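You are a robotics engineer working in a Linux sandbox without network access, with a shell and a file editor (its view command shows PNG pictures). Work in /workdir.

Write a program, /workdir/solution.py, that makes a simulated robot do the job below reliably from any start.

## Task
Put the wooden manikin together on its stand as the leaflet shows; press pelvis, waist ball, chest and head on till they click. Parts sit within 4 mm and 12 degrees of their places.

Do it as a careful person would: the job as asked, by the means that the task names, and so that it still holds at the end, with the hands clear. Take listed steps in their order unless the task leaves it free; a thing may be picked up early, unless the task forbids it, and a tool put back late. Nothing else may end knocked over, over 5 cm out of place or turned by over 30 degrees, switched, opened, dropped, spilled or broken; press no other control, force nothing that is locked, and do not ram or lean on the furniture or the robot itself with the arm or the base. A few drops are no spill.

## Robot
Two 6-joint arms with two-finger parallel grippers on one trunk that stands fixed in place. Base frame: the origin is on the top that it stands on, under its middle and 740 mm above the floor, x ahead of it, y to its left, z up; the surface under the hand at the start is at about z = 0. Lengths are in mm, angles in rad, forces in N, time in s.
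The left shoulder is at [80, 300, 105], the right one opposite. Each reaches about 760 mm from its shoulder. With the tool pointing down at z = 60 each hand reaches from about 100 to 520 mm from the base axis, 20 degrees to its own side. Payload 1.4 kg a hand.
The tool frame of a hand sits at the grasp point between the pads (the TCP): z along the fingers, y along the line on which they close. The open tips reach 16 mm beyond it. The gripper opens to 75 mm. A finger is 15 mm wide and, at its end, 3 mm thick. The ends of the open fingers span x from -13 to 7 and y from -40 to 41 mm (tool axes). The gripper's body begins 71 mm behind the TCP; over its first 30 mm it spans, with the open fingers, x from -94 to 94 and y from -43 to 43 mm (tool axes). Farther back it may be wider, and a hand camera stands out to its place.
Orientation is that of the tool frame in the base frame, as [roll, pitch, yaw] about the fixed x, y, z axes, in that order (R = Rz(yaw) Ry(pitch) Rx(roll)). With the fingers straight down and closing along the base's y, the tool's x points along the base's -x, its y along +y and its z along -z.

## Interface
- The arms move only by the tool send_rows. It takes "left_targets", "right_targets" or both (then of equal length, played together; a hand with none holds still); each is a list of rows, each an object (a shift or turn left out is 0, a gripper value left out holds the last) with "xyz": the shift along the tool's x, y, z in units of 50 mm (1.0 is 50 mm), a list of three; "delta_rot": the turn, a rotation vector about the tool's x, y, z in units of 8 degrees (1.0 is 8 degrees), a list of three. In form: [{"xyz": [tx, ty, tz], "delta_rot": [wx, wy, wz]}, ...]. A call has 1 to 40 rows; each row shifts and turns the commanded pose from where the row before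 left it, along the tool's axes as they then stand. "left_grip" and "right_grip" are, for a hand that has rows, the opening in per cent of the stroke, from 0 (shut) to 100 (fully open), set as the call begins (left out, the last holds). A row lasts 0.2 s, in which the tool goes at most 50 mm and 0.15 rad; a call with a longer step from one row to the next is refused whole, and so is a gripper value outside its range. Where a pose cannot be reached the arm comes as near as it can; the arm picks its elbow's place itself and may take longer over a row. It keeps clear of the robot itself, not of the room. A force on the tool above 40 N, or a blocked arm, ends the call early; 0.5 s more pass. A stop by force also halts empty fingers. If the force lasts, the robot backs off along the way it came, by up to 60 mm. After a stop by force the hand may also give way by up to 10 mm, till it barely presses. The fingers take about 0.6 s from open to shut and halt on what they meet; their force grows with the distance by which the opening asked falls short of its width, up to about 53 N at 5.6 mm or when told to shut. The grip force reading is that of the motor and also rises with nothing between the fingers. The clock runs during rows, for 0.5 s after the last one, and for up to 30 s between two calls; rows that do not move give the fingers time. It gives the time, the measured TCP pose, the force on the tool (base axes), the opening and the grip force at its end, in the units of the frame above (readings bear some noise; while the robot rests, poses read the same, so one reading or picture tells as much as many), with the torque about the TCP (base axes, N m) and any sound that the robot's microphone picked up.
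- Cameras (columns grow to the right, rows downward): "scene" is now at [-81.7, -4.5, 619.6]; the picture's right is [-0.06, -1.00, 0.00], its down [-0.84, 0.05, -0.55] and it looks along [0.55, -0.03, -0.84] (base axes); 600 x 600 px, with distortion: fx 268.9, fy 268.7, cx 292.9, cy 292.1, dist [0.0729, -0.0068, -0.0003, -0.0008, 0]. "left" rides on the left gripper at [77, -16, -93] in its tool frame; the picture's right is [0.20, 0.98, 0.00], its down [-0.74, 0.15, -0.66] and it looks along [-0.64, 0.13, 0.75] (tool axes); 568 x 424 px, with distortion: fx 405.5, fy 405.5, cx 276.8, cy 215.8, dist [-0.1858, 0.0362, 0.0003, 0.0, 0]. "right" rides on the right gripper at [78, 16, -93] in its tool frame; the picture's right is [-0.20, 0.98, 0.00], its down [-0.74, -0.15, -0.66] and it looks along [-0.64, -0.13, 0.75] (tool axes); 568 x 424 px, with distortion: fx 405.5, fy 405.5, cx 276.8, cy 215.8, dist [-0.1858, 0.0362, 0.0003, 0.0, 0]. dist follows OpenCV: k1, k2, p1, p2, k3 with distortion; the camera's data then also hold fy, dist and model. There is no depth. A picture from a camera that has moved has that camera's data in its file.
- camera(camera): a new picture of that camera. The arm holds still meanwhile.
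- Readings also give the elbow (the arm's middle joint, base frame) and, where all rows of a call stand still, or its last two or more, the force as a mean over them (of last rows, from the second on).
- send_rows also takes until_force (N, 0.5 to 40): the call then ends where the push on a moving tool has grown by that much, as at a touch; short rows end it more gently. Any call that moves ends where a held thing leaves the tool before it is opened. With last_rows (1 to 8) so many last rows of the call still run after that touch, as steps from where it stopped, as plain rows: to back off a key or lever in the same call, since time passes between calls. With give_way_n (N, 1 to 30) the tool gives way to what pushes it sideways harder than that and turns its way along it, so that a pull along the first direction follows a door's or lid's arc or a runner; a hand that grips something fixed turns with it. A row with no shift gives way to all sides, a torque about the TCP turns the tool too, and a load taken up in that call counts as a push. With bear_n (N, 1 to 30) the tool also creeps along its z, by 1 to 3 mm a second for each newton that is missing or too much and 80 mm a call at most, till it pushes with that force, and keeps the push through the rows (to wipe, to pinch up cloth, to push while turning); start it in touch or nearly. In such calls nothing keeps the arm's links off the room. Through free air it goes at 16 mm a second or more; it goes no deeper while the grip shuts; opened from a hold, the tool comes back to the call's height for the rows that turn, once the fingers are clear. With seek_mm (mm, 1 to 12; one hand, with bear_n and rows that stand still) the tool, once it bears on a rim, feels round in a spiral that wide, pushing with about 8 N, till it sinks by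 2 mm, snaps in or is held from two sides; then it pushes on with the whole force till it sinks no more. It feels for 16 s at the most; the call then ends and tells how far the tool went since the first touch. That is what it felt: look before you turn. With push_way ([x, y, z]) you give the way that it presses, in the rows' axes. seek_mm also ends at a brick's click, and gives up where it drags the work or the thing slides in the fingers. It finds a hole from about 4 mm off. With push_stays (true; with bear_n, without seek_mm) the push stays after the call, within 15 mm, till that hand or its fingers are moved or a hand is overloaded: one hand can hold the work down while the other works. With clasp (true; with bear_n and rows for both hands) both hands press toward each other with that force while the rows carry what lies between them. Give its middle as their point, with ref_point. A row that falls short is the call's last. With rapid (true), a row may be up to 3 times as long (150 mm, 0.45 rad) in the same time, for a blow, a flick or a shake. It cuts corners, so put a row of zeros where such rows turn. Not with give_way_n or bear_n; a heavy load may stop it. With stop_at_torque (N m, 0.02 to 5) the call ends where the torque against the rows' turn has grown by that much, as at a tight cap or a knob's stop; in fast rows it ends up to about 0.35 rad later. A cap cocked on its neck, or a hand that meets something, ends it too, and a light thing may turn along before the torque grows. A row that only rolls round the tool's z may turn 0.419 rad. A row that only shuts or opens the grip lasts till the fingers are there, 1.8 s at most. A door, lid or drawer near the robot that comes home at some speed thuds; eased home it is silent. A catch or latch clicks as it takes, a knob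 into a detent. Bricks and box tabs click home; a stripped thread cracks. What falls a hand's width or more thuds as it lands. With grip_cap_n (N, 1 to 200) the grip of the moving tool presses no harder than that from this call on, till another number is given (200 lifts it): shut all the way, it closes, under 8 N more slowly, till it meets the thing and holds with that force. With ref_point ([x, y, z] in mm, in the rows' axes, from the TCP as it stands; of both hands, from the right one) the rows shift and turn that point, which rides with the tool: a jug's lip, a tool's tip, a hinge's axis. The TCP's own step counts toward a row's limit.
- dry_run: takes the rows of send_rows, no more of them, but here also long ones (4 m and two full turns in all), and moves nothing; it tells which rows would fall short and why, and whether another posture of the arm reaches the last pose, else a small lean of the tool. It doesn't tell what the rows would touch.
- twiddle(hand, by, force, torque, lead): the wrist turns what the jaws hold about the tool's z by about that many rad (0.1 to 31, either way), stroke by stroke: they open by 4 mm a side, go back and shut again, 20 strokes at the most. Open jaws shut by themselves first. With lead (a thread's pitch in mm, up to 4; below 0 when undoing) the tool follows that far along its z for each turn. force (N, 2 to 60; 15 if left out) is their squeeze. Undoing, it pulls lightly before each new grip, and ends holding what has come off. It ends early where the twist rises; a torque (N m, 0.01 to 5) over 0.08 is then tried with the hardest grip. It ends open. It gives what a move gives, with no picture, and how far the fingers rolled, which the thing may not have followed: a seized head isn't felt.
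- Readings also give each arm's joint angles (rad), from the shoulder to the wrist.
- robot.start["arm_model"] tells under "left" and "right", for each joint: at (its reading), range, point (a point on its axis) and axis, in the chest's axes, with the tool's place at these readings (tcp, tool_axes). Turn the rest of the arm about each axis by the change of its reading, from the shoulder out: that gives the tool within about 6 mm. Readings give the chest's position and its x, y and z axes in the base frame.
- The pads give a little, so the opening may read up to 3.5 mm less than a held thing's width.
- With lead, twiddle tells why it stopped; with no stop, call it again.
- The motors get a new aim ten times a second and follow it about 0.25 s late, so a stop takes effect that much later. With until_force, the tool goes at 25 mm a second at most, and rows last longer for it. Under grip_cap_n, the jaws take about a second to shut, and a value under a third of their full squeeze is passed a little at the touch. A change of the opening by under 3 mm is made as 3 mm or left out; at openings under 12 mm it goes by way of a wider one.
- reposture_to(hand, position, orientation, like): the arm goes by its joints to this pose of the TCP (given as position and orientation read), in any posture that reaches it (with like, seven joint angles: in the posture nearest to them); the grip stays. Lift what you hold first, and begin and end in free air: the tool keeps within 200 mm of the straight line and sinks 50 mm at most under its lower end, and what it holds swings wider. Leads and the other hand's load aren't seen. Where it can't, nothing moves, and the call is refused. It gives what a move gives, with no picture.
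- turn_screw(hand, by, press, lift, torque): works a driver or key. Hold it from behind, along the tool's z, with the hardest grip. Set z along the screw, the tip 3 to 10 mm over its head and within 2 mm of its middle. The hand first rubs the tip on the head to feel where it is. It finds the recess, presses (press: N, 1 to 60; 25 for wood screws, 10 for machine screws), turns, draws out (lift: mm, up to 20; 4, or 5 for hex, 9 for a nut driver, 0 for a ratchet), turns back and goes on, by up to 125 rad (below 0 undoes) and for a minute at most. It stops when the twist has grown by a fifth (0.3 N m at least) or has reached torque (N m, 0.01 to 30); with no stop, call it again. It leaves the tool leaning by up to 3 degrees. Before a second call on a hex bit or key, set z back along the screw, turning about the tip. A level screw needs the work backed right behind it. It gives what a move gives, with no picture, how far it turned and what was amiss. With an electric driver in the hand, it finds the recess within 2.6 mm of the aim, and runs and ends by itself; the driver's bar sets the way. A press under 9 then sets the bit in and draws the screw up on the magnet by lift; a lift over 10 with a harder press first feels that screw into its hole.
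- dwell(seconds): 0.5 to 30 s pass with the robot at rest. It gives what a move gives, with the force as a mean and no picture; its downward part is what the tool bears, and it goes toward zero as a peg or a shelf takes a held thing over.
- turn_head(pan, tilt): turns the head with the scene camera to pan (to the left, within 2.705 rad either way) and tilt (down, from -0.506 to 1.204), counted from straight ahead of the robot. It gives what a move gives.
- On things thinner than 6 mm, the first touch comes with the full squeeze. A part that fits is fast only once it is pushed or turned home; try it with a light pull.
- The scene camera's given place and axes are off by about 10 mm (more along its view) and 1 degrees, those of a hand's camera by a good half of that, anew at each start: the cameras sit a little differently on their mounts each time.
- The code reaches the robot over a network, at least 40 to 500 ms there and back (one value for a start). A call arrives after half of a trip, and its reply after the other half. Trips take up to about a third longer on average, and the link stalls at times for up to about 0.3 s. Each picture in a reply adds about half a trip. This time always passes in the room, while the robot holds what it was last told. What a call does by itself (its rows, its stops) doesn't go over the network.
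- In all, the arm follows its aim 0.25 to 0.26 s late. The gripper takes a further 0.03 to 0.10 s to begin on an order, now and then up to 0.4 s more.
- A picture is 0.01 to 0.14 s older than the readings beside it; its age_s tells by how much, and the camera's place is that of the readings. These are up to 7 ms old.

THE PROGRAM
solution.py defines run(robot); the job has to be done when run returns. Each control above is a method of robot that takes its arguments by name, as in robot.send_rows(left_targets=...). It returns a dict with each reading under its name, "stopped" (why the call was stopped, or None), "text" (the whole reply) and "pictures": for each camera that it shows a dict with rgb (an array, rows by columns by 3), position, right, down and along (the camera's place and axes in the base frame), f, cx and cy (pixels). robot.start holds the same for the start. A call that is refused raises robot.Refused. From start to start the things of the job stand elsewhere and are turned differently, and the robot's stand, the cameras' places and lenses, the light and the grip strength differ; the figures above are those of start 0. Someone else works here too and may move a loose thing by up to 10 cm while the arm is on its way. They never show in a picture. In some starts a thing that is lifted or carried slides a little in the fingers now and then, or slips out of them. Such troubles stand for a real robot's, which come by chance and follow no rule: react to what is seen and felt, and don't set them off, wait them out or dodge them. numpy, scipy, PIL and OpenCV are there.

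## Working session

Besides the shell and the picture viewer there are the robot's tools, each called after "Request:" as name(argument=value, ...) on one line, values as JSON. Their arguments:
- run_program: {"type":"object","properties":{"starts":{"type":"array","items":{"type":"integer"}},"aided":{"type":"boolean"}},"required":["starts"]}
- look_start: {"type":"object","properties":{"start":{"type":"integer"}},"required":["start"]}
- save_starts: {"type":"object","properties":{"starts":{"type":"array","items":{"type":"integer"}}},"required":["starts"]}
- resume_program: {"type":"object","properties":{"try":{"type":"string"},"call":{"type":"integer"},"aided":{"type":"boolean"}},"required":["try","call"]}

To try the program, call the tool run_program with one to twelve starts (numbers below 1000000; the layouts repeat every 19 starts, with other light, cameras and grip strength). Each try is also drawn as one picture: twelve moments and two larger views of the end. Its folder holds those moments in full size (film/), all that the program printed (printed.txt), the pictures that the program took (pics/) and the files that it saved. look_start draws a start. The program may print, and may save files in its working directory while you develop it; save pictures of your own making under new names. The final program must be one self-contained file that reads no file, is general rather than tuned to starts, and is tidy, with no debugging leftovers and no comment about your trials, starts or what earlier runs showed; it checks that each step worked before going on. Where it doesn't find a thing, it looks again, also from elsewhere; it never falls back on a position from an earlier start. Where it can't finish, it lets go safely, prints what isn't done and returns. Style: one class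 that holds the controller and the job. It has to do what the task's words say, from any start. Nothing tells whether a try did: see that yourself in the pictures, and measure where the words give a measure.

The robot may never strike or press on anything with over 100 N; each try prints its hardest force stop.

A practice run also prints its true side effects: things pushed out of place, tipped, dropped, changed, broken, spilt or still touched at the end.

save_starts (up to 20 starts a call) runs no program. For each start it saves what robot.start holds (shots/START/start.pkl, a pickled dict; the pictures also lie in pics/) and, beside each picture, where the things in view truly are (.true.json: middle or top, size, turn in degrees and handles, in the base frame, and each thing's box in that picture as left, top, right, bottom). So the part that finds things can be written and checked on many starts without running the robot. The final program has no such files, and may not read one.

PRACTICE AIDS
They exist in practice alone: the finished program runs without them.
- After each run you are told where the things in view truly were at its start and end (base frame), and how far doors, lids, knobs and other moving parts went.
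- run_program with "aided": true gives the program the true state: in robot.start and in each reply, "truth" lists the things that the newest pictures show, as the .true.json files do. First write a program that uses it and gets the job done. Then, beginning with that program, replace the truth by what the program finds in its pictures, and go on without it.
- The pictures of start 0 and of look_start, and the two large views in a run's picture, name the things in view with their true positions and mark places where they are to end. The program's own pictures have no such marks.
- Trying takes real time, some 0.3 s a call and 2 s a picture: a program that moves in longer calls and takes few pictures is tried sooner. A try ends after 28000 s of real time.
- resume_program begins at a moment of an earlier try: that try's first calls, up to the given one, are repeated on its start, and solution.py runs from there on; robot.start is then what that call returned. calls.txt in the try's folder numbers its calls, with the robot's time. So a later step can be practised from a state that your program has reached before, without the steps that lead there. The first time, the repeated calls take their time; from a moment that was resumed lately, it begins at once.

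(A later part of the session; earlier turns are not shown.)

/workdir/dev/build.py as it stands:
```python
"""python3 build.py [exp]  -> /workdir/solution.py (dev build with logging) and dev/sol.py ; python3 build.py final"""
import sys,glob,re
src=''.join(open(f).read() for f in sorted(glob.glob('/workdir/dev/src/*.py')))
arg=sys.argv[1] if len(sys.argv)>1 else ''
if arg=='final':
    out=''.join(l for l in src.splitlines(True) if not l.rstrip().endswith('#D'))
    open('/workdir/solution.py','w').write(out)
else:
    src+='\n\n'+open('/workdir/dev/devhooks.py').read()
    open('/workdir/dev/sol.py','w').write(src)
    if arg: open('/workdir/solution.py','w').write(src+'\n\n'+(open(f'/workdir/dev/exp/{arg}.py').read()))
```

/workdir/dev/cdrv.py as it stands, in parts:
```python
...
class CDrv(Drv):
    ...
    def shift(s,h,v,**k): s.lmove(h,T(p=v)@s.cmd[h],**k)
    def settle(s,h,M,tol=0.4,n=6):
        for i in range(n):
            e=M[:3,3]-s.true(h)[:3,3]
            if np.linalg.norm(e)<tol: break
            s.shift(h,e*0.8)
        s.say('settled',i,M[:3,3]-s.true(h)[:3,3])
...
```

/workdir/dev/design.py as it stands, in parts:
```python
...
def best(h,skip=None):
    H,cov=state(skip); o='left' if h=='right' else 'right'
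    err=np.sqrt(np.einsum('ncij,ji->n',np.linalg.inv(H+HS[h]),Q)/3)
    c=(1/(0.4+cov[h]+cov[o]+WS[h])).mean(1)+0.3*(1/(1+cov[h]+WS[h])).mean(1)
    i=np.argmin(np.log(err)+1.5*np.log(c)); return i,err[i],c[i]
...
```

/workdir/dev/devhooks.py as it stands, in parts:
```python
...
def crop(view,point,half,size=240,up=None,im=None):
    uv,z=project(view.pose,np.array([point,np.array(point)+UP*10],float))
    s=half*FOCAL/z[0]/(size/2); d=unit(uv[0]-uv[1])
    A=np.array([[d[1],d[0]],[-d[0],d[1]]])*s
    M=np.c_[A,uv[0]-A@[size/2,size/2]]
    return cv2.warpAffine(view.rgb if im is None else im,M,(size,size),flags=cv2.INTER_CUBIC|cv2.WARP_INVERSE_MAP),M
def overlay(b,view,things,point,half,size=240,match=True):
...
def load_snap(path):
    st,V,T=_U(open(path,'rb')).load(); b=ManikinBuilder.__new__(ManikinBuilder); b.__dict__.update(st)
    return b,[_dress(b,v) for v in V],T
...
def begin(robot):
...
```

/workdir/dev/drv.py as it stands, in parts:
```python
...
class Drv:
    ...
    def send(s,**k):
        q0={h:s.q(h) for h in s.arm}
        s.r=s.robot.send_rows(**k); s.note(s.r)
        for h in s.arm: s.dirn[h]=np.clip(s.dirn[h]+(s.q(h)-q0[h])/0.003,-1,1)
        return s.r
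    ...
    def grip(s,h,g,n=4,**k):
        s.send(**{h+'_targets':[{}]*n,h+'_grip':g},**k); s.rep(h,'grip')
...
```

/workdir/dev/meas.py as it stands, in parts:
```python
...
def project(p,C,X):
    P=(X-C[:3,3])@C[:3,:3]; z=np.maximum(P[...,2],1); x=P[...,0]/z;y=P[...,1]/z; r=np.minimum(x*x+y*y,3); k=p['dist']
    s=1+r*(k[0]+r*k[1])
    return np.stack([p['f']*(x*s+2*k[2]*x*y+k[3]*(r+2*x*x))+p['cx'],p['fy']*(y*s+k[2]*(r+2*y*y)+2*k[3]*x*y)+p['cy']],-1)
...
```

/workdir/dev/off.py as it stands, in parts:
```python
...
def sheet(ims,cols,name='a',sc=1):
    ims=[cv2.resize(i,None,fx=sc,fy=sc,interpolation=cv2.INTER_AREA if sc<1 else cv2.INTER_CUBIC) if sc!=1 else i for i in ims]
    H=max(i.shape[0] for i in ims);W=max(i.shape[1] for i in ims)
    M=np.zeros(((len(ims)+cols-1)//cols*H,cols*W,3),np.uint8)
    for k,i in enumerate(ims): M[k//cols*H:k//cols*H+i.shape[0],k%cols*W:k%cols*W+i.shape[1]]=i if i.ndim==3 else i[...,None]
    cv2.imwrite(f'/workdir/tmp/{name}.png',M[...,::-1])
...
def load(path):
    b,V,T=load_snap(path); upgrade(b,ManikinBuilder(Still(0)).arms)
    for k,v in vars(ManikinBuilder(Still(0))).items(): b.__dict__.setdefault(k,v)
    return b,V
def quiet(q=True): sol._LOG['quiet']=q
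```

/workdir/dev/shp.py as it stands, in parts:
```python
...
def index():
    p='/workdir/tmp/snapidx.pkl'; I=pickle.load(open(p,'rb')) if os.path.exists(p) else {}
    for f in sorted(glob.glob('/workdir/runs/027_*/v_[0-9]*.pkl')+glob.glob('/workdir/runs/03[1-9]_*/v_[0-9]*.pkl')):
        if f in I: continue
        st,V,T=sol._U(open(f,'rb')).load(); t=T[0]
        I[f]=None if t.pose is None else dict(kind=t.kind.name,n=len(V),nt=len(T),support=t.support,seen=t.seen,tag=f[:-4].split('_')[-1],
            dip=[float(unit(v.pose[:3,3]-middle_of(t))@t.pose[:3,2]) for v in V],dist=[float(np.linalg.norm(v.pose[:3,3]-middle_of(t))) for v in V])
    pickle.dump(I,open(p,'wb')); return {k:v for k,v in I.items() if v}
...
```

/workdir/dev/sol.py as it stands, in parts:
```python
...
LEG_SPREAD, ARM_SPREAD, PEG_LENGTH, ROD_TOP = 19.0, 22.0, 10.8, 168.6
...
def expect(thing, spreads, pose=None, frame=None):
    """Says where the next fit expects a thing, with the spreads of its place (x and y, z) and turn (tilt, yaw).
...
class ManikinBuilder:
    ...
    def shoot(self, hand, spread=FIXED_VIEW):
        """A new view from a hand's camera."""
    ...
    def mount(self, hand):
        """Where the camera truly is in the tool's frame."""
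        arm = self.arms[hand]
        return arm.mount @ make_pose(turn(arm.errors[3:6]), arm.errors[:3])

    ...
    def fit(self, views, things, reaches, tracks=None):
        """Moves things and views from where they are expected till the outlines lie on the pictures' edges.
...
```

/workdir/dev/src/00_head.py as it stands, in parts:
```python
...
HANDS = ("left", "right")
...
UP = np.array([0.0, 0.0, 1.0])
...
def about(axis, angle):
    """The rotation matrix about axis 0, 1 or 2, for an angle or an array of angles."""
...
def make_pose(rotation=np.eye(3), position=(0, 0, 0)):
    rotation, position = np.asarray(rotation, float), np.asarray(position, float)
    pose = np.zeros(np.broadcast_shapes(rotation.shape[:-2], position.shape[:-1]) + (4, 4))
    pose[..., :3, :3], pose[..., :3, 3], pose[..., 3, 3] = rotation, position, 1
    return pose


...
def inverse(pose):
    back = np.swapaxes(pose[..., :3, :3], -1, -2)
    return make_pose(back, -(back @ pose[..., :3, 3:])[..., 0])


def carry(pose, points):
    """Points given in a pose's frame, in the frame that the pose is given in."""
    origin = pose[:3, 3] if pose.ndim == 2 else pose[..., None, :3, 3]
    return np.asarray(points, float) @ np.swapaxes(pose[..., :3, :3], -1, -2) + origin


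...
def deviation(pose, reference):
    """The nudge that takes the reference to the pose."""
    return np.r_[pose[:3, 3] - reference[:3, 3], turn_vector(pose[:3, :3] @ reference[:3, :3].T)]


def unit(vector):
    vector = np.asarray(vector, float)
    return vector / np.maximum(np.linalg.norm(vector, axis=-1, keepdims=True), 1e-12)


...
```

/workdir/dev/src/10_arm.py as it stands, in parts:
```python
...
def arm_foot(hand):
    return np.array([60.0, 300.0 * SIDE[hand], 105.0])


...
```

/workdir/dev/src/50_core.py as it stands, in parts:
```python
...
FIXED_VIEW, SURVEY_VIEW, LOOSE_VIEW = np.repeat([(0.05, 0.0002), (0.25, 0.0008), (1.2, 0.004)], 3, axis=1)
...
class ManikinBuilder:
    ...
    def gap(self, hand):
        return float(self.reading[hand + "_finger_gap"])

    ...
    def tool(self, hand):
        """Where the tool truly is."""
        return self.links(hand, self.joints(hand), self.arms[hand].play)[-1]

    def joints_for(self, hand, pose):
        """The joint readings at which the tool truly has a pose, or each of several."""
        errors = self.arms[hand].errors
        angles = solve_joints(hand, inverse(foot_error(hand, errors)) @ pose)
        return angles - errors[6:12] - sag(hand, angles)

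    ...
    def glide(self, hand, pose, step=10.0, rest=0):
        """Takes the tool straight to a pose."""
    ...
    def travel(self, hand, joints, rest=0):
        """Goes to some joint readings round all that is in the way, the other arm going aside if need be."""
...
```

View /workdir/tmp/a.png

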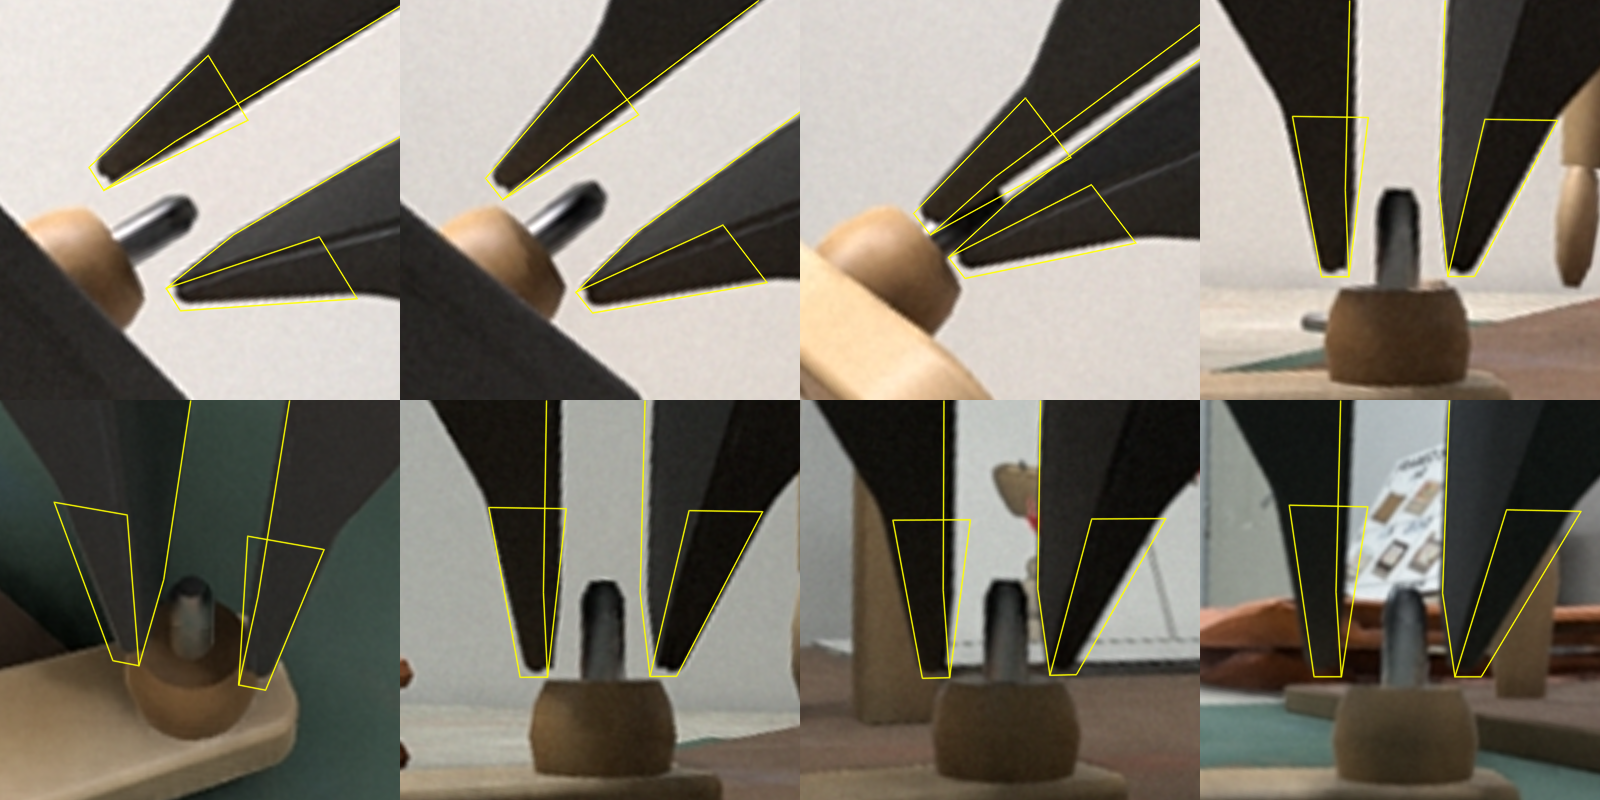

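```bash
cd /workdir/dev; cat src/40_edges.py; cat tip.py | head -30
```

```text
# ---------------------------------------------------------------- outlines

EDGE_SPACING = 4.0
TONE_MIX = np.array([[0.3, 0.5, 0.2], [1.3, -1.3, 0], [0.55, 0.55, -1.1]], np.float32)


def outline(camera, piece, spacing=EDGE_SPACING):
    """Points on a solid's outline and its outward normals in the picture. The camera is in the solid's frame."""
    pixels, depth = project(camera, piece.points)
    if depth.min() < 15 or (pixels.max(0) < 0).any() or (pixels.min(0) > (WIDTH, HEIGHT)).any():
        return np.zeros((0, 3)), np.zeros((0, 2))
    ring = cv2.convexHull(pixels.astype(np.float32), returnPoints=False)[:, 0]
    following = np.roll(ring, -1)
    sides = pixels[following] - pixels[ring]
    lengths = np.linalg.norm(sides, axis=1)
    ends = np.cumsum(lengths)
    places = np.arange(spacing / 2, ends[-1], spacing)
    k = np.searchsorted(ends, places)
    share = ((ends[k] - places) / lengths[k])[:, None]
    points = piece.points[ring[k]] * share + piece.points[following[k]] * (1 - share)
    return points, sides[k, ::-1] * (1, -1) / lengths[k, None]


def hidden_by(piece, eye, points, margin):
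    """Which points a solid, grown by a margin, hides from the eye. All is in the solid's frame."""
    ways = points - eye
    along = np.clip(ways @ (piece.middle - eye) / (ways ** 2).sum(1), 0, 1)
    hidden = np.linalg.norm(eye + along[:, None] * ways - piece.middle, axis=1) < piece.radius + margin
    if hidden.any():
        rates = ways[hidden] @ piece.planes[:, :3].T + 1e-12
        crossing = (margin - piece.planes @ np.r_[eye, 1]) / rates
        hidden[hidden] = np.where(rates < 0, crossing, 0).max(1) < np.where(rates > 0, crossing, 1).min(1).clip(max=1)
    return hidden


def hand_screens(hand, tool, gap, palm=PALM[:1]):
    """A hand as rows of (solid, pose, margin, owner), for what it hides."""
    fingers = [(piece, tool @ np.diag([1, side, 1, 1]) @ shift((0, gap / 2, 0)), 1.2, None)
               for side in (1, -1) for piece in FINGER]
    return fingers + [(piece, tool @ np.diag([1, -SIDE[hand], 1, 1]), 3.0, None) for piece in palm]


def visible_edges(view, thing, screens, spacing=EDGE_SPACING):
    """The points of a thing's outline that the view shows, in the thing's frame."""
    camera = inverse(thing.pose) @ view.pose
    pieces = thing.kind.pieces
    outlines = [outline(camera, piece, spacing) for piece in pieces]
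    points, normals = (np.concatenate(parts) for parts in zip(*outlines))
    piece_of = np.repeat(np.arange(len(pieces)), [len(part) for part, _ in outlines])
    world = carry(thing.pose, points)
    seen = look_up(view.usable, project(view.pose, world)[0]) > 0.99 if len(points) else np.zeros(0, bool)
    if seen.any():
        for k, piece in enumerate(pieces):
            others = seen & (piece_of != k)
            seen[others] = ~hidden_by(piece, camera[:3, 3], points[others], 0.0)
        eye, middle = view.pose[:3, 3], carry(thing.pose, thing.kind.middle)
        along = np.clip((screens.middles - eye) @ (middle - eye) / np.sum((middle - eye) ** 2), 0, 1)
        aside = np.linalg.norm(eye + along[:, None] * (middle - eye) - screens.middles, axis=1)
        for k in np.nonzero(aside < screens.radii + thing.kind.radius)[0]:
            piece, back, margin, owner = screens.rows[k]
            if owner is not thing:
                seen[seen] = ~hidden_by(piece, carry(back, eye), carry(back, world[seen]), margin)
    points, normals, piece_of = points[seen], normals[seen], piece_of[seen]
    inner = np.zeros(len(points), bool)
    for k, piece in enumerate(pieces):
        if piece.stuff == "wood":
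            inner[piece_of != k] |= hidden_by(piece, camera[:3, 3], 2 * points[piece_of != k] - camera[:3, 3], 0.3)
    wooden = thing.kind.wooden[piece_of]
    keep = ~(inner & wooden)
    return Record(points=points[keep], normals=normals[keep], piece=piece_of[keep], wooden=wooden[keep])


def gather_screens(rows):
    return Record(rows=[(piece, inverse(pose), margin, owner) for piece, pose, margin, owner in rows],
                  middles=np.array([carry(pose, piece.middle) for piece, pose, _, _ in rows]),
                  radii=np.array([piece.radius + margin for piece, _, margin, _ in rows]))


def match_edges(view, pixels, normals, wooden, reach):
    """How far along each normal the picture's edge lies, and how sure that is, from 0 to 1."""
    steps = np.arange(-np.ceil(2 * reach) - 4, np.ceil(2 * reach) + 5)
    lines = pixels[:, None] + steps[:, None] * normals[:, None]
    aside = normals[:, None, ::-1] * (1.3, -1.3)
    tones = sum(look_up(view.tones, lines + k * aside) for k in (-1, 0, 1)) / 3
    slope = np.linalg.norm(tones[:, 2:, :3] - tones[:, :-2, :3], axis=2)
    strength = slope / (tones[:, 1:-1, 0] + 25)
    inside, outside = tones[:, :-6, 3], tones[:, 6:, 3]
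    fitting = np.where(wooden[:, None], (0.1 + inside) * (1.1 - 0.7 * outside * (outside > inside - 0.2)), 1.0)
    peak = (slope[:, 2:-2] >= slope[:, 1:-3]) & (slope[:, 2:-2] >= slope[:, 3:-1])
    sureness = peak * fitting * strength[:, 2:-2] ** 2 / (strength[:, 2:-2] ** 2 + 0.13 ** 2)
    best = (sureness * np.exp(-0.5 * (steps[3:-3] / (reach + 0.5)) ** 2)).argmax(1)
    rows = np.arange(len(best))
    before, at, after = (slope[rows, best + k] for k in (1, 2, 3))
    between = 0.5 * (before - after) / np.minimum(before - 2 * at + after, -1e-6)
    return steps[3:-3][best] + np.clip(between, -0.5, 0.5), sureness[rows, best].clip(max=1)


def measure_edges(view, thing, edge, reach):
    """Matches an outline's points. Gives how their misses change with nudges of the thing and of the view."""
    world = carry(thing.pose, edge.points)
    edge.miss, edge.sure = match_edges(view, project(view.pose, world)[0], edge.normals, edge.wooden, reach)
    way = (edge.normals[:, None] @ pixel_change(view.pose, world))[:, 0]
    return np.c_[way, np.cross(world - thing.pose[:3, 3], way), -way, -np.cross(world - view.pose[:3, 3], way)]


# ---------------------------------------------------------------- colours and volumes

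VOXEL = 3.0
# Planes that bound the wood's colour in (log red/green, log green/blue, log brightness).
WOOD_BOUNDS = np.array([[-3, 63, 6, -10.2], [-70, 94, 4.6, -6.1], [40, 18, 1.4, -2.4], [-55, 26, -0.8, 9.6]], np.float32)


def white_of(views):
    """The tint of the palest things that a camera has seen."""
    colours = np.concatenate([view.rgb[::6, ::6][view.filled[::6, ::6]] for view in views]).astype(np.float32) + 1
    colours = colours[colours.max(1) < 245]
    colours = colours[colours.min(1) >= np.percentile(colours.min(1), 88)]
    return np.median(colours / colours.mean(1, keepdims=True), 0)


def soft_step(value):
    return 0.5 + 0.5 * np.tanh(value / 2)


def woodiness(rgb):
    """From 0 to 1, how much each pixel looks like the manikin's wood."""
    red, green, blue = np.moveaxis(np.log(cv2.GaussianBlur(rgb, (0, 0), 1.0) + 4), -1, 0)
    colour = np.dstack([red - green, green - blue, green - 4.7])
    return soft_step(colour @ WOOD_BOUNDS[:, :3].T + WOOD_BOUNDS[:, 3]).prod(2)


def darkness(view):
    """From 0 to 1, how much each pixel looks like the stand's dark grey."""
    light, red, yellow = np.moveaxis(cv2.GaussianBlur(view.tones[..., :3], (0, 0), 2), -1, 0)
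    return soft_step((0.1 - np.hypot(red, yellow.clip(min=0)) / (light + 10)) / 0.02) * soft_step((130 - light) / 10)


def make_grid(xs, ys, zs):
    return np.stack(np.meshgrid(xs, ys, zs, indexing="ij"), -1).astype(np.float32)


def covered_by(camera, placed, grow):
    """The pixels that some (solid, pose) cover, and those within some pixels of them."""
    covered = np.zeros((HEIGHT, WIDTH), np.uint8)
    for piece, pose in placed:
        pixels, depth = project(camera, carry(pose, piece.points))
        if depth.min() > 5:
            cv2.fillConvexPoly(covered, cv2.convexHull(pixels.round().astype(np.int32)), 1)
    return cv2.dilate(covered, np.ones((2 * grow + 1,) * 2))


def mean_in_views(views, maps, masks, grid):
    """For each point, the mean of some maps over the views that show it; zero if fewer than two do."""
    points = grid.reshape(-1, 3)
    sums, alive = np.zeros((len(points), 2), np.float32), np.arange(len(points))
    for view, values, mask in zip(views, maps, masks):
        if len(alive):
            pixels, depth = project(view.prior.astype(np.float32), points[alive])
            sums[alive] += look_up(cv2.merge([values * mask, mask]), pixels) * (depth > 30)[:, None]
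            alive = alive[sums[alive, 1] - 4 * sums[alive, 0] < 2.5]
    return (sums[:, 0] / (sums[:, 1] + 0.3) * (sums[:, 1] > 1.5)).reshape(grid.shape[:-1])


def wood_volume(views, masks, grid):
    return mean_in_views(views, [view.tones[..., 3] for view in views], masks, grid) ** 2


def find_disc(views, near):
    """The place of the stand's dark disc near a point."""
    xs, ys = (np.arange(-160, 160, 4.0) + place for place in near[:2])
    grid = make_grid(xs, ys, [BOARD_TOP + STAND.height])
    dark = mean_in_views(views, map(darkness, views), [view.open for view in views], grid)[..., 0]
    radius = np.hypot(*np.mgrid[-18:19, -18:19]) * 4
    i, j = np.unravel_index(ndimage.correlate(dark, (radius < 58) - 1.0 * ((radius > 62) & (radius < 72))).argmax(), dark.shape)
    return np.array([xs[i], ys[j], BOARD_TOP])


def nearest_views(views, point, count):
    """The nearest views that show a point."""
    shown = [(project(view.pose, point), view) for view in views]
    shown = [(depth, view) for (pixel, depth), view in shown if depth > 30 and look_up(view.open, pixel) > 0.5]
    return [view for _, view in sorted(shown, key=lambda row: row[0])[:count]]
from meas import *
cal=loadcal('005_start0')
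L=pickle.load(open('../runs/007_start0/log.pkl','rb'))
for p in L:
    h=p['cam']; gap=p['r'][h+'_finger_gap']
    if gap>1: continue
    g=p['rgb'].mean(2); m=g<(np.median(g)+45)/2; ys,xs=np.nonzero(m[100:300,200:360]); top=ys.min()
    k=ys<top+5; uv=[xs[k].mean()+200,top+100-0.5]
    def ray(ang):
        C=T(p=[-44,0,0])@T(Rz(ang))@T(p=[44,0,0])@cal['tc'][h]@se6(cal['th'][int(h=='right')])
        d=C[:3,:3]@np.r_[undist(p,uv)[0],1]; return C[:3,3]+d*(16-C[2,3])/d[2],C
    a=ray(0)[0]; ang=-np.arctan2(a[1],a[0]+44); print(h,uv,a,np.degrees(ang),ray(ang)[0])
    y=cal['th'][int(h=='right')]; E=inv(cal['tc'][h])@ray(ang)[1]
    y[:3]=E[:3,3]; y[3:6]=Rot.from_matrix(E[:3,:3]).as_rotvec(); y[11]+=ang*arms[h].sg
print(cal['th']*np.r_[1,1,1,[57.3]*9])
pickle.dump(cal,open('../runs/005_start0/cal.pkl','wb'))
```

```bash
cd /workdir/dev; cat > /tmp/v.py <<'E'
from off import *
quiet()
ims=[]
for n,hs in ((18,HANDS),(12,HANDS)):
  b,V=load(f'/workdir/tmp/kit_{n}.pkl')
  for h in hs:
    W=[v for v in V if v.hand==h]; im=np.median([v.rgb for v in W],0).astype(np.uint8); print(W[0].gap)
    cam=b.mount(h); im=cv2.resize(im,None,fx=2,fy=2,interpolation=cv2.INTER_CUBIC); im=(255*(im/255.)**0.6).astype(np.uint8)
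    for s in (1,-1):
        P=[(-32,0,-12),(-6,0,16),(6,0,16),(7,0,-12),(7,7,-12),(6,3,16),(6,0,16)]
        P=(np.array(P,float)+[0,W[0].gap/2,0])*[1,s,1]
        uv=project(cam,P)[0]*2+.5
        for p in uv: cv2.circle(im,tuple(np.round(p).astype(int)),1,(255,255,0),-1)
    ims.append(im[380:880,330:1130])
sheet(ims,2)
E
./r /tmp/v.py
```

```text
75.0
75.0
75.0
75.0
```

View /workdir/tmp/a.png

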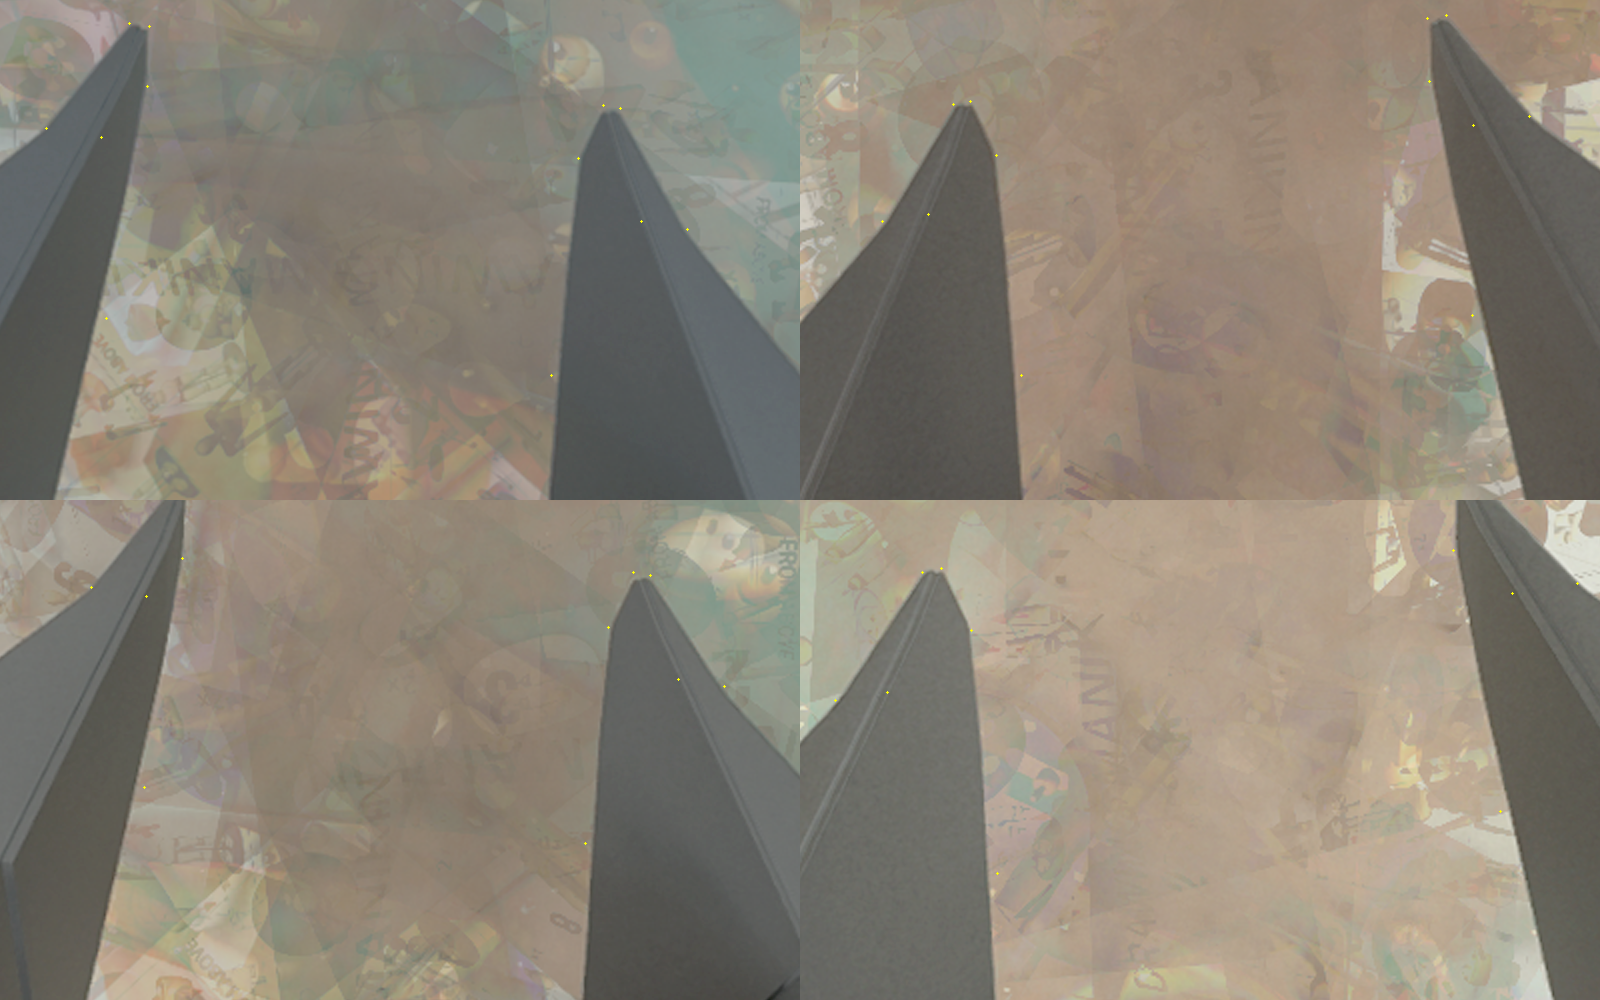

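```bash
cd /workdir/dev; cat exp/main.py; cat > exp/pad.py <<'E'
def run(robot):
    b=begin(robot); h='left'; f=b.figure
    try:
        top=lambda: carry(f.pose,UP*ROD_TOP)
        d=top()-arm_foot(h); hd=np.arctan2(d[1],d[0])
        def pose(th,x,z):
            R=about(2,hd)@about(1,np.pi-np.radians(th))
            return make_pose(R,top()-R@[x,0,z])
        b.grip(h,16); V=[]
        for th,x,z in ((60,0,70),(88,10,60),(88,0,25)):
            (b.travel(h,b.joints_for(h,pose(th,x,z)),rest=3) if not V else b.glide(h,pose(th,x,z),rest=3)); V.append(b.shoot(h,SURVEY_VIEW))
        p0=f.pose; b.fit(V,[expect(f,(3,3,0.003,0.01))],[10,6,4,2.5,1.5,1.5]); print(deviation(f.pose,p0),f.support,f.seen); b.snap('rod',V,[f],top(),30)
        for th,x,z in [(88,-12,z) for z in (17,15,14,13,12,11,9,5)]+[(88,x,11) for x in (-3,-1,1,3,5)]+[(88,x,5) for x in (0,2,4,6)]+[(54,0,11),(54,-2,11),(54,-2,13),(54,2,11),(54,2,9),(54,-4,8)]:
            b.settle(h,pose(th,x,z),0.5,step=5); p=carry(inverse(b.tool(h)),top())
            b.grip(h,0,grip_cap_n=30); g=b.gap(h); q=carry(inverse(b.tool(h)),top())
            print(th,x,z,p.round(1),q.round(1),g,b.reading[h+'_grip_force'])
            b.grip(h,13)
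    except Exception: _tb.print_exc(file=_sys.stdout)
E
python3 build.py pad; echo /workdir/runs/033_start18/ck_0056.pkl > resume.txt
```

```text
def run(robot):
    b=begin(robot)
    try: b.build()
    except Exception: log(_tb.format_exc()); print(_tb.format_exc()[-400:])
```

Request:
resume_program(try="033_start18", call=56)

```text
start 18: the program ran to its end; ended at 274 s after 109 calls; force stops 0; side effects: none; picture: runs/034_start18/film.png
truly, at the start (base frame, mm): manikin foot middle [474.0, 198.0, 10.0], turned -78.0 degrees; manikin shin middle [212.0, -205.0, 44.0], turned -123.0 degrees; manikin thigh middle [111.0, -147.0, 37.0], turned -97.0 degrees; manikin foot middle [216.0, 163.0, 25.0], turned 61.0 degrees; manikin shin middle [276.0, -46.0, 44.0], turned -102.0 degrees; manikin thigh middle [144.0, -70.0, 37.0], turned -114.0 degrees; manikin arm middle [425.0, 111.0, 88.0], turned 90.0 degrees; manikin arm middle [425.0, -381.0, 88.0], turned -90.0 degrees; manikin pelvis middle [386.0, -269.0, 30.0], turned 38.0 degrees; manikin waist ball middle [328.0, 30.0, 26.0], turned -116.0 degrees; manikin chest middle [193.0, -297.0, 23.0], turned -10.0 degrees; manikin head middle [468.0, -109.0, 22.0], turned 71.0 degrees; folded orange t-shirt middle [335.0, 332.0, 31.0], turned -89.0 degrees; folded orange t-shirt middle [343.0, 337.0, 10.0], turned -91.0 degrees; manikin stand middle [335.0, -140.0, 94.0], turned -90.0 degrees; manikin kit board middle [460.0, -140.0, 72.0], turned -90.0 degrees
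truly, at the end (base frame, mm): manikin foot middle [474.0, 198.0, 10.0], turned -78.0 degrees; manikin shin middle [212.0, -205.0, 44.0], turned -123.0 degrees; manikin thigh middle [111.0, -147.0, 37.0], turned -97.0 degrees; manikin foot middle [216.0, 163.0, 25.0], turned 61.0 degrees; manikin shin middle [276.0, -46.0, 44.0], turned -102.0 degrees; manikin thigh middle [144.0, -70.0, 37.0], turned -114.0 degrees; manikin arm middle [425.0, 111.0, 88.0], turned 90.0 degrees; manikin arm middle [425.0, -381.0, 88.0], turned -90.0 degrees; manikin pelvis middle [386.0, -269.0, 30.0], turned 38.0 degrees; manikin waist ball middle [328.0, 30.0, 26.0], turned -116.0 degrees; manikin chest middle [193.0, -297.0, 23.0], turned -10.0 degrees; manikin head middle [468.0, -109.0, 22.0], turned 71.0 degrees; manikin stand middle [335.0, -140.0, 94.0], turned -90.0 degrees; manikin kit board middle [460.0, -140.0, 72.0], turned -90.0 degrees; manikin leaflet middle [607.0, -140.0, 142.0], turned -90.0 degrees; blue towel middle [329.0, -641.0, 27.0], its own corners [[376.0, -679.0, 7.0], [429.0, -574.0, 9.0], [271.0, -549.0, 7.0], [244.0, -733.0, 50.0]], 24% lying open
[ 2.91 -3.57 -0.67  0.    0.   -0.  ] 0.5024124718605167 305
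88 -12 17 [-12.3  -0.5  17. ] [-10.6   0.2  15.9] 3.7 30.5
88 -12 15 [-10.4  -0.1  14.3] [-10.2  -0.   14.1] 3.9 31.8
88 -12 14 [-12.    0.1  13.5] [-11.   -0.2  13.6] 3.9 51.6
88 -12 13 [-12.1   0.1  13.4] [-12.3   0.1  13.4] 3.9 31.7
88 -12 12 [-11.9  -0.1  12.2] [-12.1   0.   11.4] 3.9 31.1
88 -12 11 [-11.3   0.1  11.3] [-12.2  -0.4  11.1] 3.9 51.8
88 -12 9 [-13.    0.3   8.6] [-12.9  -0.    8.8] 3.9 52.2
88 -12 5 [-12.8  -0.1   4.7] [-12.3   0.3   4.5] 3.7 31.1
88 -3 11 [-3.   0.4 10.3] [-3.1  0.3 10.9] 3.7 32.3
88 -1 11 [-1.2 -0.1 11.7] [-1.4 -0.1 11.9] 3.7 32.1
88 1 11 [ 0.9 -0.  11.2] [ 0.9  0.1 11.1] 3.7 31.5
88 3 11 [ 2.7 -0.  11. ] [ 2.6 -0.1 10.9] 3.7 31.9
88 5 11 [ 4.8  0.  10.7] [ 4.8  0.1 10.6] 3.5 32.4
88 0 5 [ 3.1 -0.1  4.3] [3.  0.  4.3] 3.7 31.7
88 2 5 [2.2 0.  4.5] [ 2.6 -0.   4.8] 3.7 31.7
88 4 5 [1.7 0.1 4.5] [ 3.1 -0.3  4.6] 3.7 31.6
88 6 5 [ 5.8 -0.1  5.5] [ 5.7 -0.1  5.4] 3.5 32.0
54 0 11 [ 2.5  0.2 13.4] [ 2.1  0.3 12.5] 3.5 32.2
54 -2 11 [-1.8 -0.2 10.4] [-1.8  0.  10.4] 3.7 31.9
54 -2 13 [-1.6  0.  13.7] [-2.2 -0.  13.3] 3.7 31.4
54 2 11 [-0.1 -0.4 10.5] [ 0.8  0.  10.2] 3.7 32.1
54 2 9 [3.  0.1 8.9] [5.2 0.  8.6] 0.0 39.7
54 -4 8 [-4.6 -0.3  6.9] [-4.4  0.4  6.9] 3.7 31.5
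```

```bash
cd /workdir/dev; python3 - <<'E'
s=open('exp/pad.py').read()
i=s.index("        for th,x,z in [(88,-12"); j=s.index("    except Exception")
s=s[:i]+'''        R={m:[] for m in 'abcd'}
        for k in range(10):
          for m in 'abcd':
            x,z=[(3,9),(4,10),(2,12),(5,8),(4.5,12)][k%5]
            b.glide(h,pose(54,x+3,z+3),step=5); b.settle(h,pose(54,x,z),0.5,step=5); p=carry(inverse(b.tool(h)),top())
            s=lambda g,n=1,**o:b.send(h,[],n,left_grip=g/0.75,**o)
            if m=='a': s(0,grip_cap_n=30)
            if m=='b': s(0.6,grip_cap_n=30)
            if m=='c': s(3.1,grip_cap_n=30); s(0)
            if m=='d': s(0.6,grip_cap_n=200)
            R[m].append(f"{p[0]:.0f},{p[2]:.0f}:{b.gap(h)}/{b.reading[h+'_grip_force']:.0f}")
            b.grip(h,13)
        for m in R: print(m,*R[m])
'''+s[j:]
open('exp/pad.py','w').write(s)
E
python3 build.py pad
```

```text
(no output)
```

Request:
resume_program(try="033_start18", call=56)

```text
start 18: the program ran to its end; ended at 185 s after 43 calls; force stops 0; side effects: none; picture: runs/035_start18/film.png
truly, at the start (base frame, mm): manikin foot middle [474.0, 198.0, 10.0], turned -78.0 degrees; manikin shin middle [212.0, -205.0, 44.0], turned -123.0 degrees; manikin thigh middle [111.0, -147.0, 37.0], turned -97.0 degrees; manikin foot middle [216.0, 163.0, 25.0], turned 61.0 degrees; manikin shin middle [276.0, -46.0, 44.0], turned -102.0 degrees; manikin thigh middle [144.0, -70.0, 37.0], turned -114.0 degrees; manikin arm middle [425.0, 111.0, 88.0], turned 90.0 degrees; manikin arm middle [425.0, -381.0, 88.0], turned -90.0 degrees; manikin pelvis middle [386.0, -269.0, 30.0], turned 38.0 degrees; manikin waist ball middle [328.0, 30.0, 26.0], turned -116.0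 degrees; manikin chest middle [193.0, -297.0, 23.0], turned -10.0 degrees; manikin head middle [468.0, -109.0, 22.0], turned 71.0 degrees; folded orange t-shirt middle [335.0, 332.0, 31.0], turned -89.0 degrees; folded orange t-shirt middle [343.0, 337.0, 10.0], turned -91.0 degrees; manikin stand middle [335.0, -140.0, 94.0], turned -90.0 degrees; manikin kit board middle [460.0, -140.0, 72.0], turned -90.0 degrees
truly, at the end (base frame, mm): manikin foot middle [474.0, 198.0, 10.0], turned -78.0 degrees; manikin shin middle [212.0, -205.0, 44.0], turned -123.0 degrees; manikin thigh middle [111.0, -147.0, 37.0], turned -97.0 degrees; manikin foot middle [216.0, 163.0, 25.0], turned 61.0 degrees; manikin shin middle [276.0, -46.0, 44.0], turned -102.0 degrees; manikin thigh middle [144.0, -70.0, 37.0], turned -114.0 degrees; manikin arm middle [425.0, 111.0, 88.0], turned 90.0 degrees; manikin arm middle [425.0, -381.0, 88.0], turned -90.0 degrees; manikin pelvis middle [386.0, -269.0, 30.0], turned 38.0 degrees; manikin waist ball middle [328.0, 30.0, 26.0], turned -116.0 degrees; manikin chest middle [193.0, -297.0, 23.0], turned -10.0 degrees; manikin head middle [468.0, -109.0, 22.0], turned 71.0 degrees; manikin stand middle [335.0, -140.0, 94.0], turned -90.0 degrees; manikin kit board middle [460.0, -140.0, 72.0], turned -90.0 degrees; manikin leaflet middle [607.0, -140.0, 142.0], turned -90.0 degrees; blue towel middle [329.0, -641.0, 27.0], its own corners [[376.0, -679.0, 7.0], [429.0, -574.0, 9.0], [271.0, -549.0, 7.0], [244.0, -733.0, 50.0]], 24% lying open
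[ 1.51 -0.79  0.17  0.   -0.   -0.  ] 0.41901026313144296 318
Traceback (most recent call last):
  File "solution.py", line 2217, in run
    if m=='b': s(0.6,grip_cap_n=30)
               ~^^^^^^^^^^^^^^^^^^^
  File "solution.py", line 2215, in <lambda>
    s=lambda g,n=1,**o:b.send(h,[],n,left_grip=g/0.75,**o)
                       ~~~~~~^^^^^^^^^^^^^^^^^^^^^^^^^^^^^
  File "solution.py", line 1008, in send
    raise Setback(f"the {hand} arm stopped: {reason}")
RuntimeError: the left arm stopped: stopped in row 1 (left hand): the held thing left the tool; the commanded pose is now the measured one
```

```bash
cd /workdir/dev; python3 - <<'E'
s=open('exp/pad.py').read()
s=s.replace("            s=lambda g,n=1,**o:b.send(h,[],n,left_grip=g/0.75,**o)\n","""            def s(g,n=1,**o):
                with suppress(Setback): b.send(h,[],n,left_grip=g/0.75,**o)
""").replace("((60,0,70),(88,10,60),(88,0,25))","((35,0,60),(60,0,50),(88,10,60),(70,0,25))").replace("(3,3,0.003,0.01)","(1.5,1.5,0.003,0.01)")
s=s.replace("        for m in R:","""        for z in (12,14,15,16,17,18,19):
            b.settle(h,pose(88,-12,z),0.5,step=5); s(1,grip_cap_n=30); print(carry(inverse(b.tool(h)),top())[2].round(1),b.gap(h),end='; '); b.grip(h,13)
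        for m in R:""")
open('exp/pad.py','w').write(s)
E
python3 build.py pad
```

```text
(no output)
```

Request:
resume_program(try="033_start18", call=56)

```text
start 18: the program ran to its end; ended at 459 s after 270 calls; force stops 0; side effects: none; picture: runs/036_start18/film.png
truly, at the start (base frame, mm): manikin foot middle [474.0, 198.0, 10.0], turned -78.0 degrees; manikin shin middle [212.0, -205.0, 44.0], turned -123.0 degrees; manikin thigh middle [111.0, -147.0, 37.0], turned -97.0 degrees; manikin foot middle [216.0, 163.0, 25.0], turned 61.0 degrees; manikin shin middle [276.0, -46.0, 44.0], turned -102.0 degrees; manikin thigh middle [144.0, -70.0, 37.0], turned -114.0 degrees; manikin arm middle [425.0, 111.0, 88.0], turned 90.0 degrees; manikin arm middle [425.0, -381.0, 88.0], turned -90.0 degrees; manikin pelvis middle [386.0, -269.0, 30.0], turned 38.0 degrees; manikin waist ball middle [328.0, 30.0, 26.0], turned -116.0 degrees; manikin chest middle [193.0, -297.0, 23.0], turned -10.0 degrees; manikin head middle [468.0, -109.0, 22.0], turned 71.0 degrees; folded orange t-shirt middle [335.0, 332.0, 31.0], turned -89.0 degrees; folded orange t-shirt middle [343.0, 337.0, 10.0], turned -91.0 degrees; manikin stand middle [335.0, -140.0, 94.0], turned -90.0 degrees; manikin kit board middle [460.0, -140.0, 72.0], turned -90.0 degrees
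truly, at the end (base frame, mm): manikin foot middle [474.0, 198.0, 10.0], turned -78.0 degrees; manikin shin middle [212.0, -205.0, 44.0], turned -123.0 degrees; manikin thigh middle [111.0, -147.0, 37.0], turned -97.0 degrees; manikin foot middle [216.0, 163.0, 25.0], turned 61.0 degrees; manikin shin middle [276.0, -46.0, 44.0], turned -102.0 degrees; manikin thigh middle [144.0, -70.0, 37.0], turned -114.0 degrees; manikin arm middle [425.0, 111.0, 88.0], turned 90.0 degrees; manikin arm middle [425.0, -381.0, 88.0], turned -90.0 degrees; manikin pelvis middle [386.0, -269.0, 30.0], turned 38.0 degrees; manikin waist ball middle [328.0, 30.0, 26.0], turned -116.0 degrees; manikin chest middle [192.0, -297.0, 23.0], turned -10.0 degrees; manikin stand middle [335.0, -140.0, 94.0], turned -90.0 degrees; manikin kit board middle [460.0, -140.0, 72.0], turned -90.0 degrees; manikin leaflet middle [607.0, -140.0, 142.0], turned -90.0 degrees; blue towel middle [329.0, -641.0, 27.0], its own corners [[376.0, -679.0, 7.0], [429.0, -574.0, 9.0], [271.0, -549.0, 7.0], [244.0, -733.0, 50.0]], 24% lying open; white tray middle [370.0, -640.0, 13.0], turned -90.0 degrees
[ 0.58 -0.25 -0.32 -0.    0.    0.  ] 0.4674938372659275 328
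12.7 3.7; 14.0 3.7; 16.2 0.0; 16.5 0.5; 17.4 0.0; 18.1 0.2; 18.7 0.0; a 3,10:3.7/30 3,10:3.5/32 2,11:3.7/32 5,8:3.5/31 4,11:3.5/32 4,10:3.7/32 5,10:3.7/32 1,11:3.7/31 5,8:3.7/32 4,12:3.5/32
b 3,9:3.7/52 5,11:3.5/32 2,12:3.7/32 4,7:3.5/32 4,12:3.5/32 2,9:3.7/32 2,9:3.7/32 2,12:3.7/31 4,7:3.5/32 4,12:3.5/32
c 3,8:3.7/32 4,10:3.7/32 1,12:3.7/31 5,9:0.0/38 5,12:3.5/32 3,9:3.7/31 3,10:3.7/30 1,12:3.7/31 4,8:3.5/32 4,12:3.5/32
d 3,9:3.2/52 3,9:3.5/52 1,12:3.5/52 6,9:3.2/52 5,13:3.2/52 3,9:3.5/51 3,9:3.5/52 2,12:3.5/52 3,8:3.5/52 3,11:3.2/52
```

```bash
cd /workdir/dev; python3 build.py main; cat > /tmp/v.py <<'E'
from off import *
quiet(); ims=[]
for a,c in (('0138_re','0143_close'),('0152_re','0157_close')):
    run='/workdir/runs/033_start18/v_'
    b0,V0,T0=load_snap(run+a+'.pkl'); b,V,T=load_snap(run+c+'.pkl'); t=T[0]; h=V[0].hand
    tool=b.tool(h); p0=t.pose.copy(); print([deviation(v.pose,v.prior)*[1,1,1,57,57,57] for v in (V0[1],V[1])])
    V0[0].spread=np.repeat([.15,.0005],3); ray=unit(p0[:3,3]-V0[0].pose[:3,3]); best=None
    for d in (-6,-3,0,3,6,9):
        b.fit([V[0],V0[0]],[expect(t,(4,4,0.03,0.05),shift(ray*d)@T0[0].pose)],[6,4,2.5,1.5,1.5])
        print(d,carry(inverse(tool)@t.pose,[(0,0,20.1),(0,0,30)]).ravel(),round(t.support,2),t.seen)
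        if best is None or t.support>best[0]: best=(t.support,t.pose)
    t.pose=best[1]
    for v in (V0[0],V[0]): ims+=[crop(v,carry(t.pose,UP*24),16,400)[0],overlay(b,v,[t],carry(t.pose,UP*24),16,400)]
sheet(ims,4)
E
./r /tmp/v.py
```

```text
[array([ 0.31, -0.83,  0.35,  0.04,  0.  , -0.03]), array([ 0.41, -0.96,  0.58,  0.02, -0.01, -0.02])]
-6 [10.36  0.32 13.58  1.65  0.34  8.87] 0.53 67
-3 [10.01  0.23 14.23  1.27  0.24  9.57] 0.54 67
0 [ 9.39  0.07 15.36  0.59  0.07 10.82] 0.55 67
3 [ 8.43 -0.15 17.11 -0.46 -0.21 12.73] 0.57 65
6 [ 7.58 -0.3  18.71 -1.39 -0.46 14.53] 0.6 63
9 [ 6.95 -0.62 21.17 -1.7  -0.7  16.37] 0.44 56
[array([-0.32,  0.25,  0.55, -0.05, -0.07,  0.02]), array([-0.88,  0.57,  0.13, -0.04, -0.03,  0.04])]
-6 [ 7.84  0.56 14.46 -0.99  0.75 10.  ] 0.57 66
-3 [ 7.36  0.48 15.32 -1.52  0.67 10.94] 0.58 66
0 [ 6.82  0.36 16.25 -2.09  0.5  11.94] 0.59 67
3 [ 6.53  0.33 16.64 -2.36  0.39 12.28] 0.59 62
6 [ 5.94  0.16 18.99 -2.65  0.22 14.08] 0.55 55
9 [ 5.58  0.07 19.61 -3.03  0.14 14.72] 0.54 57
```

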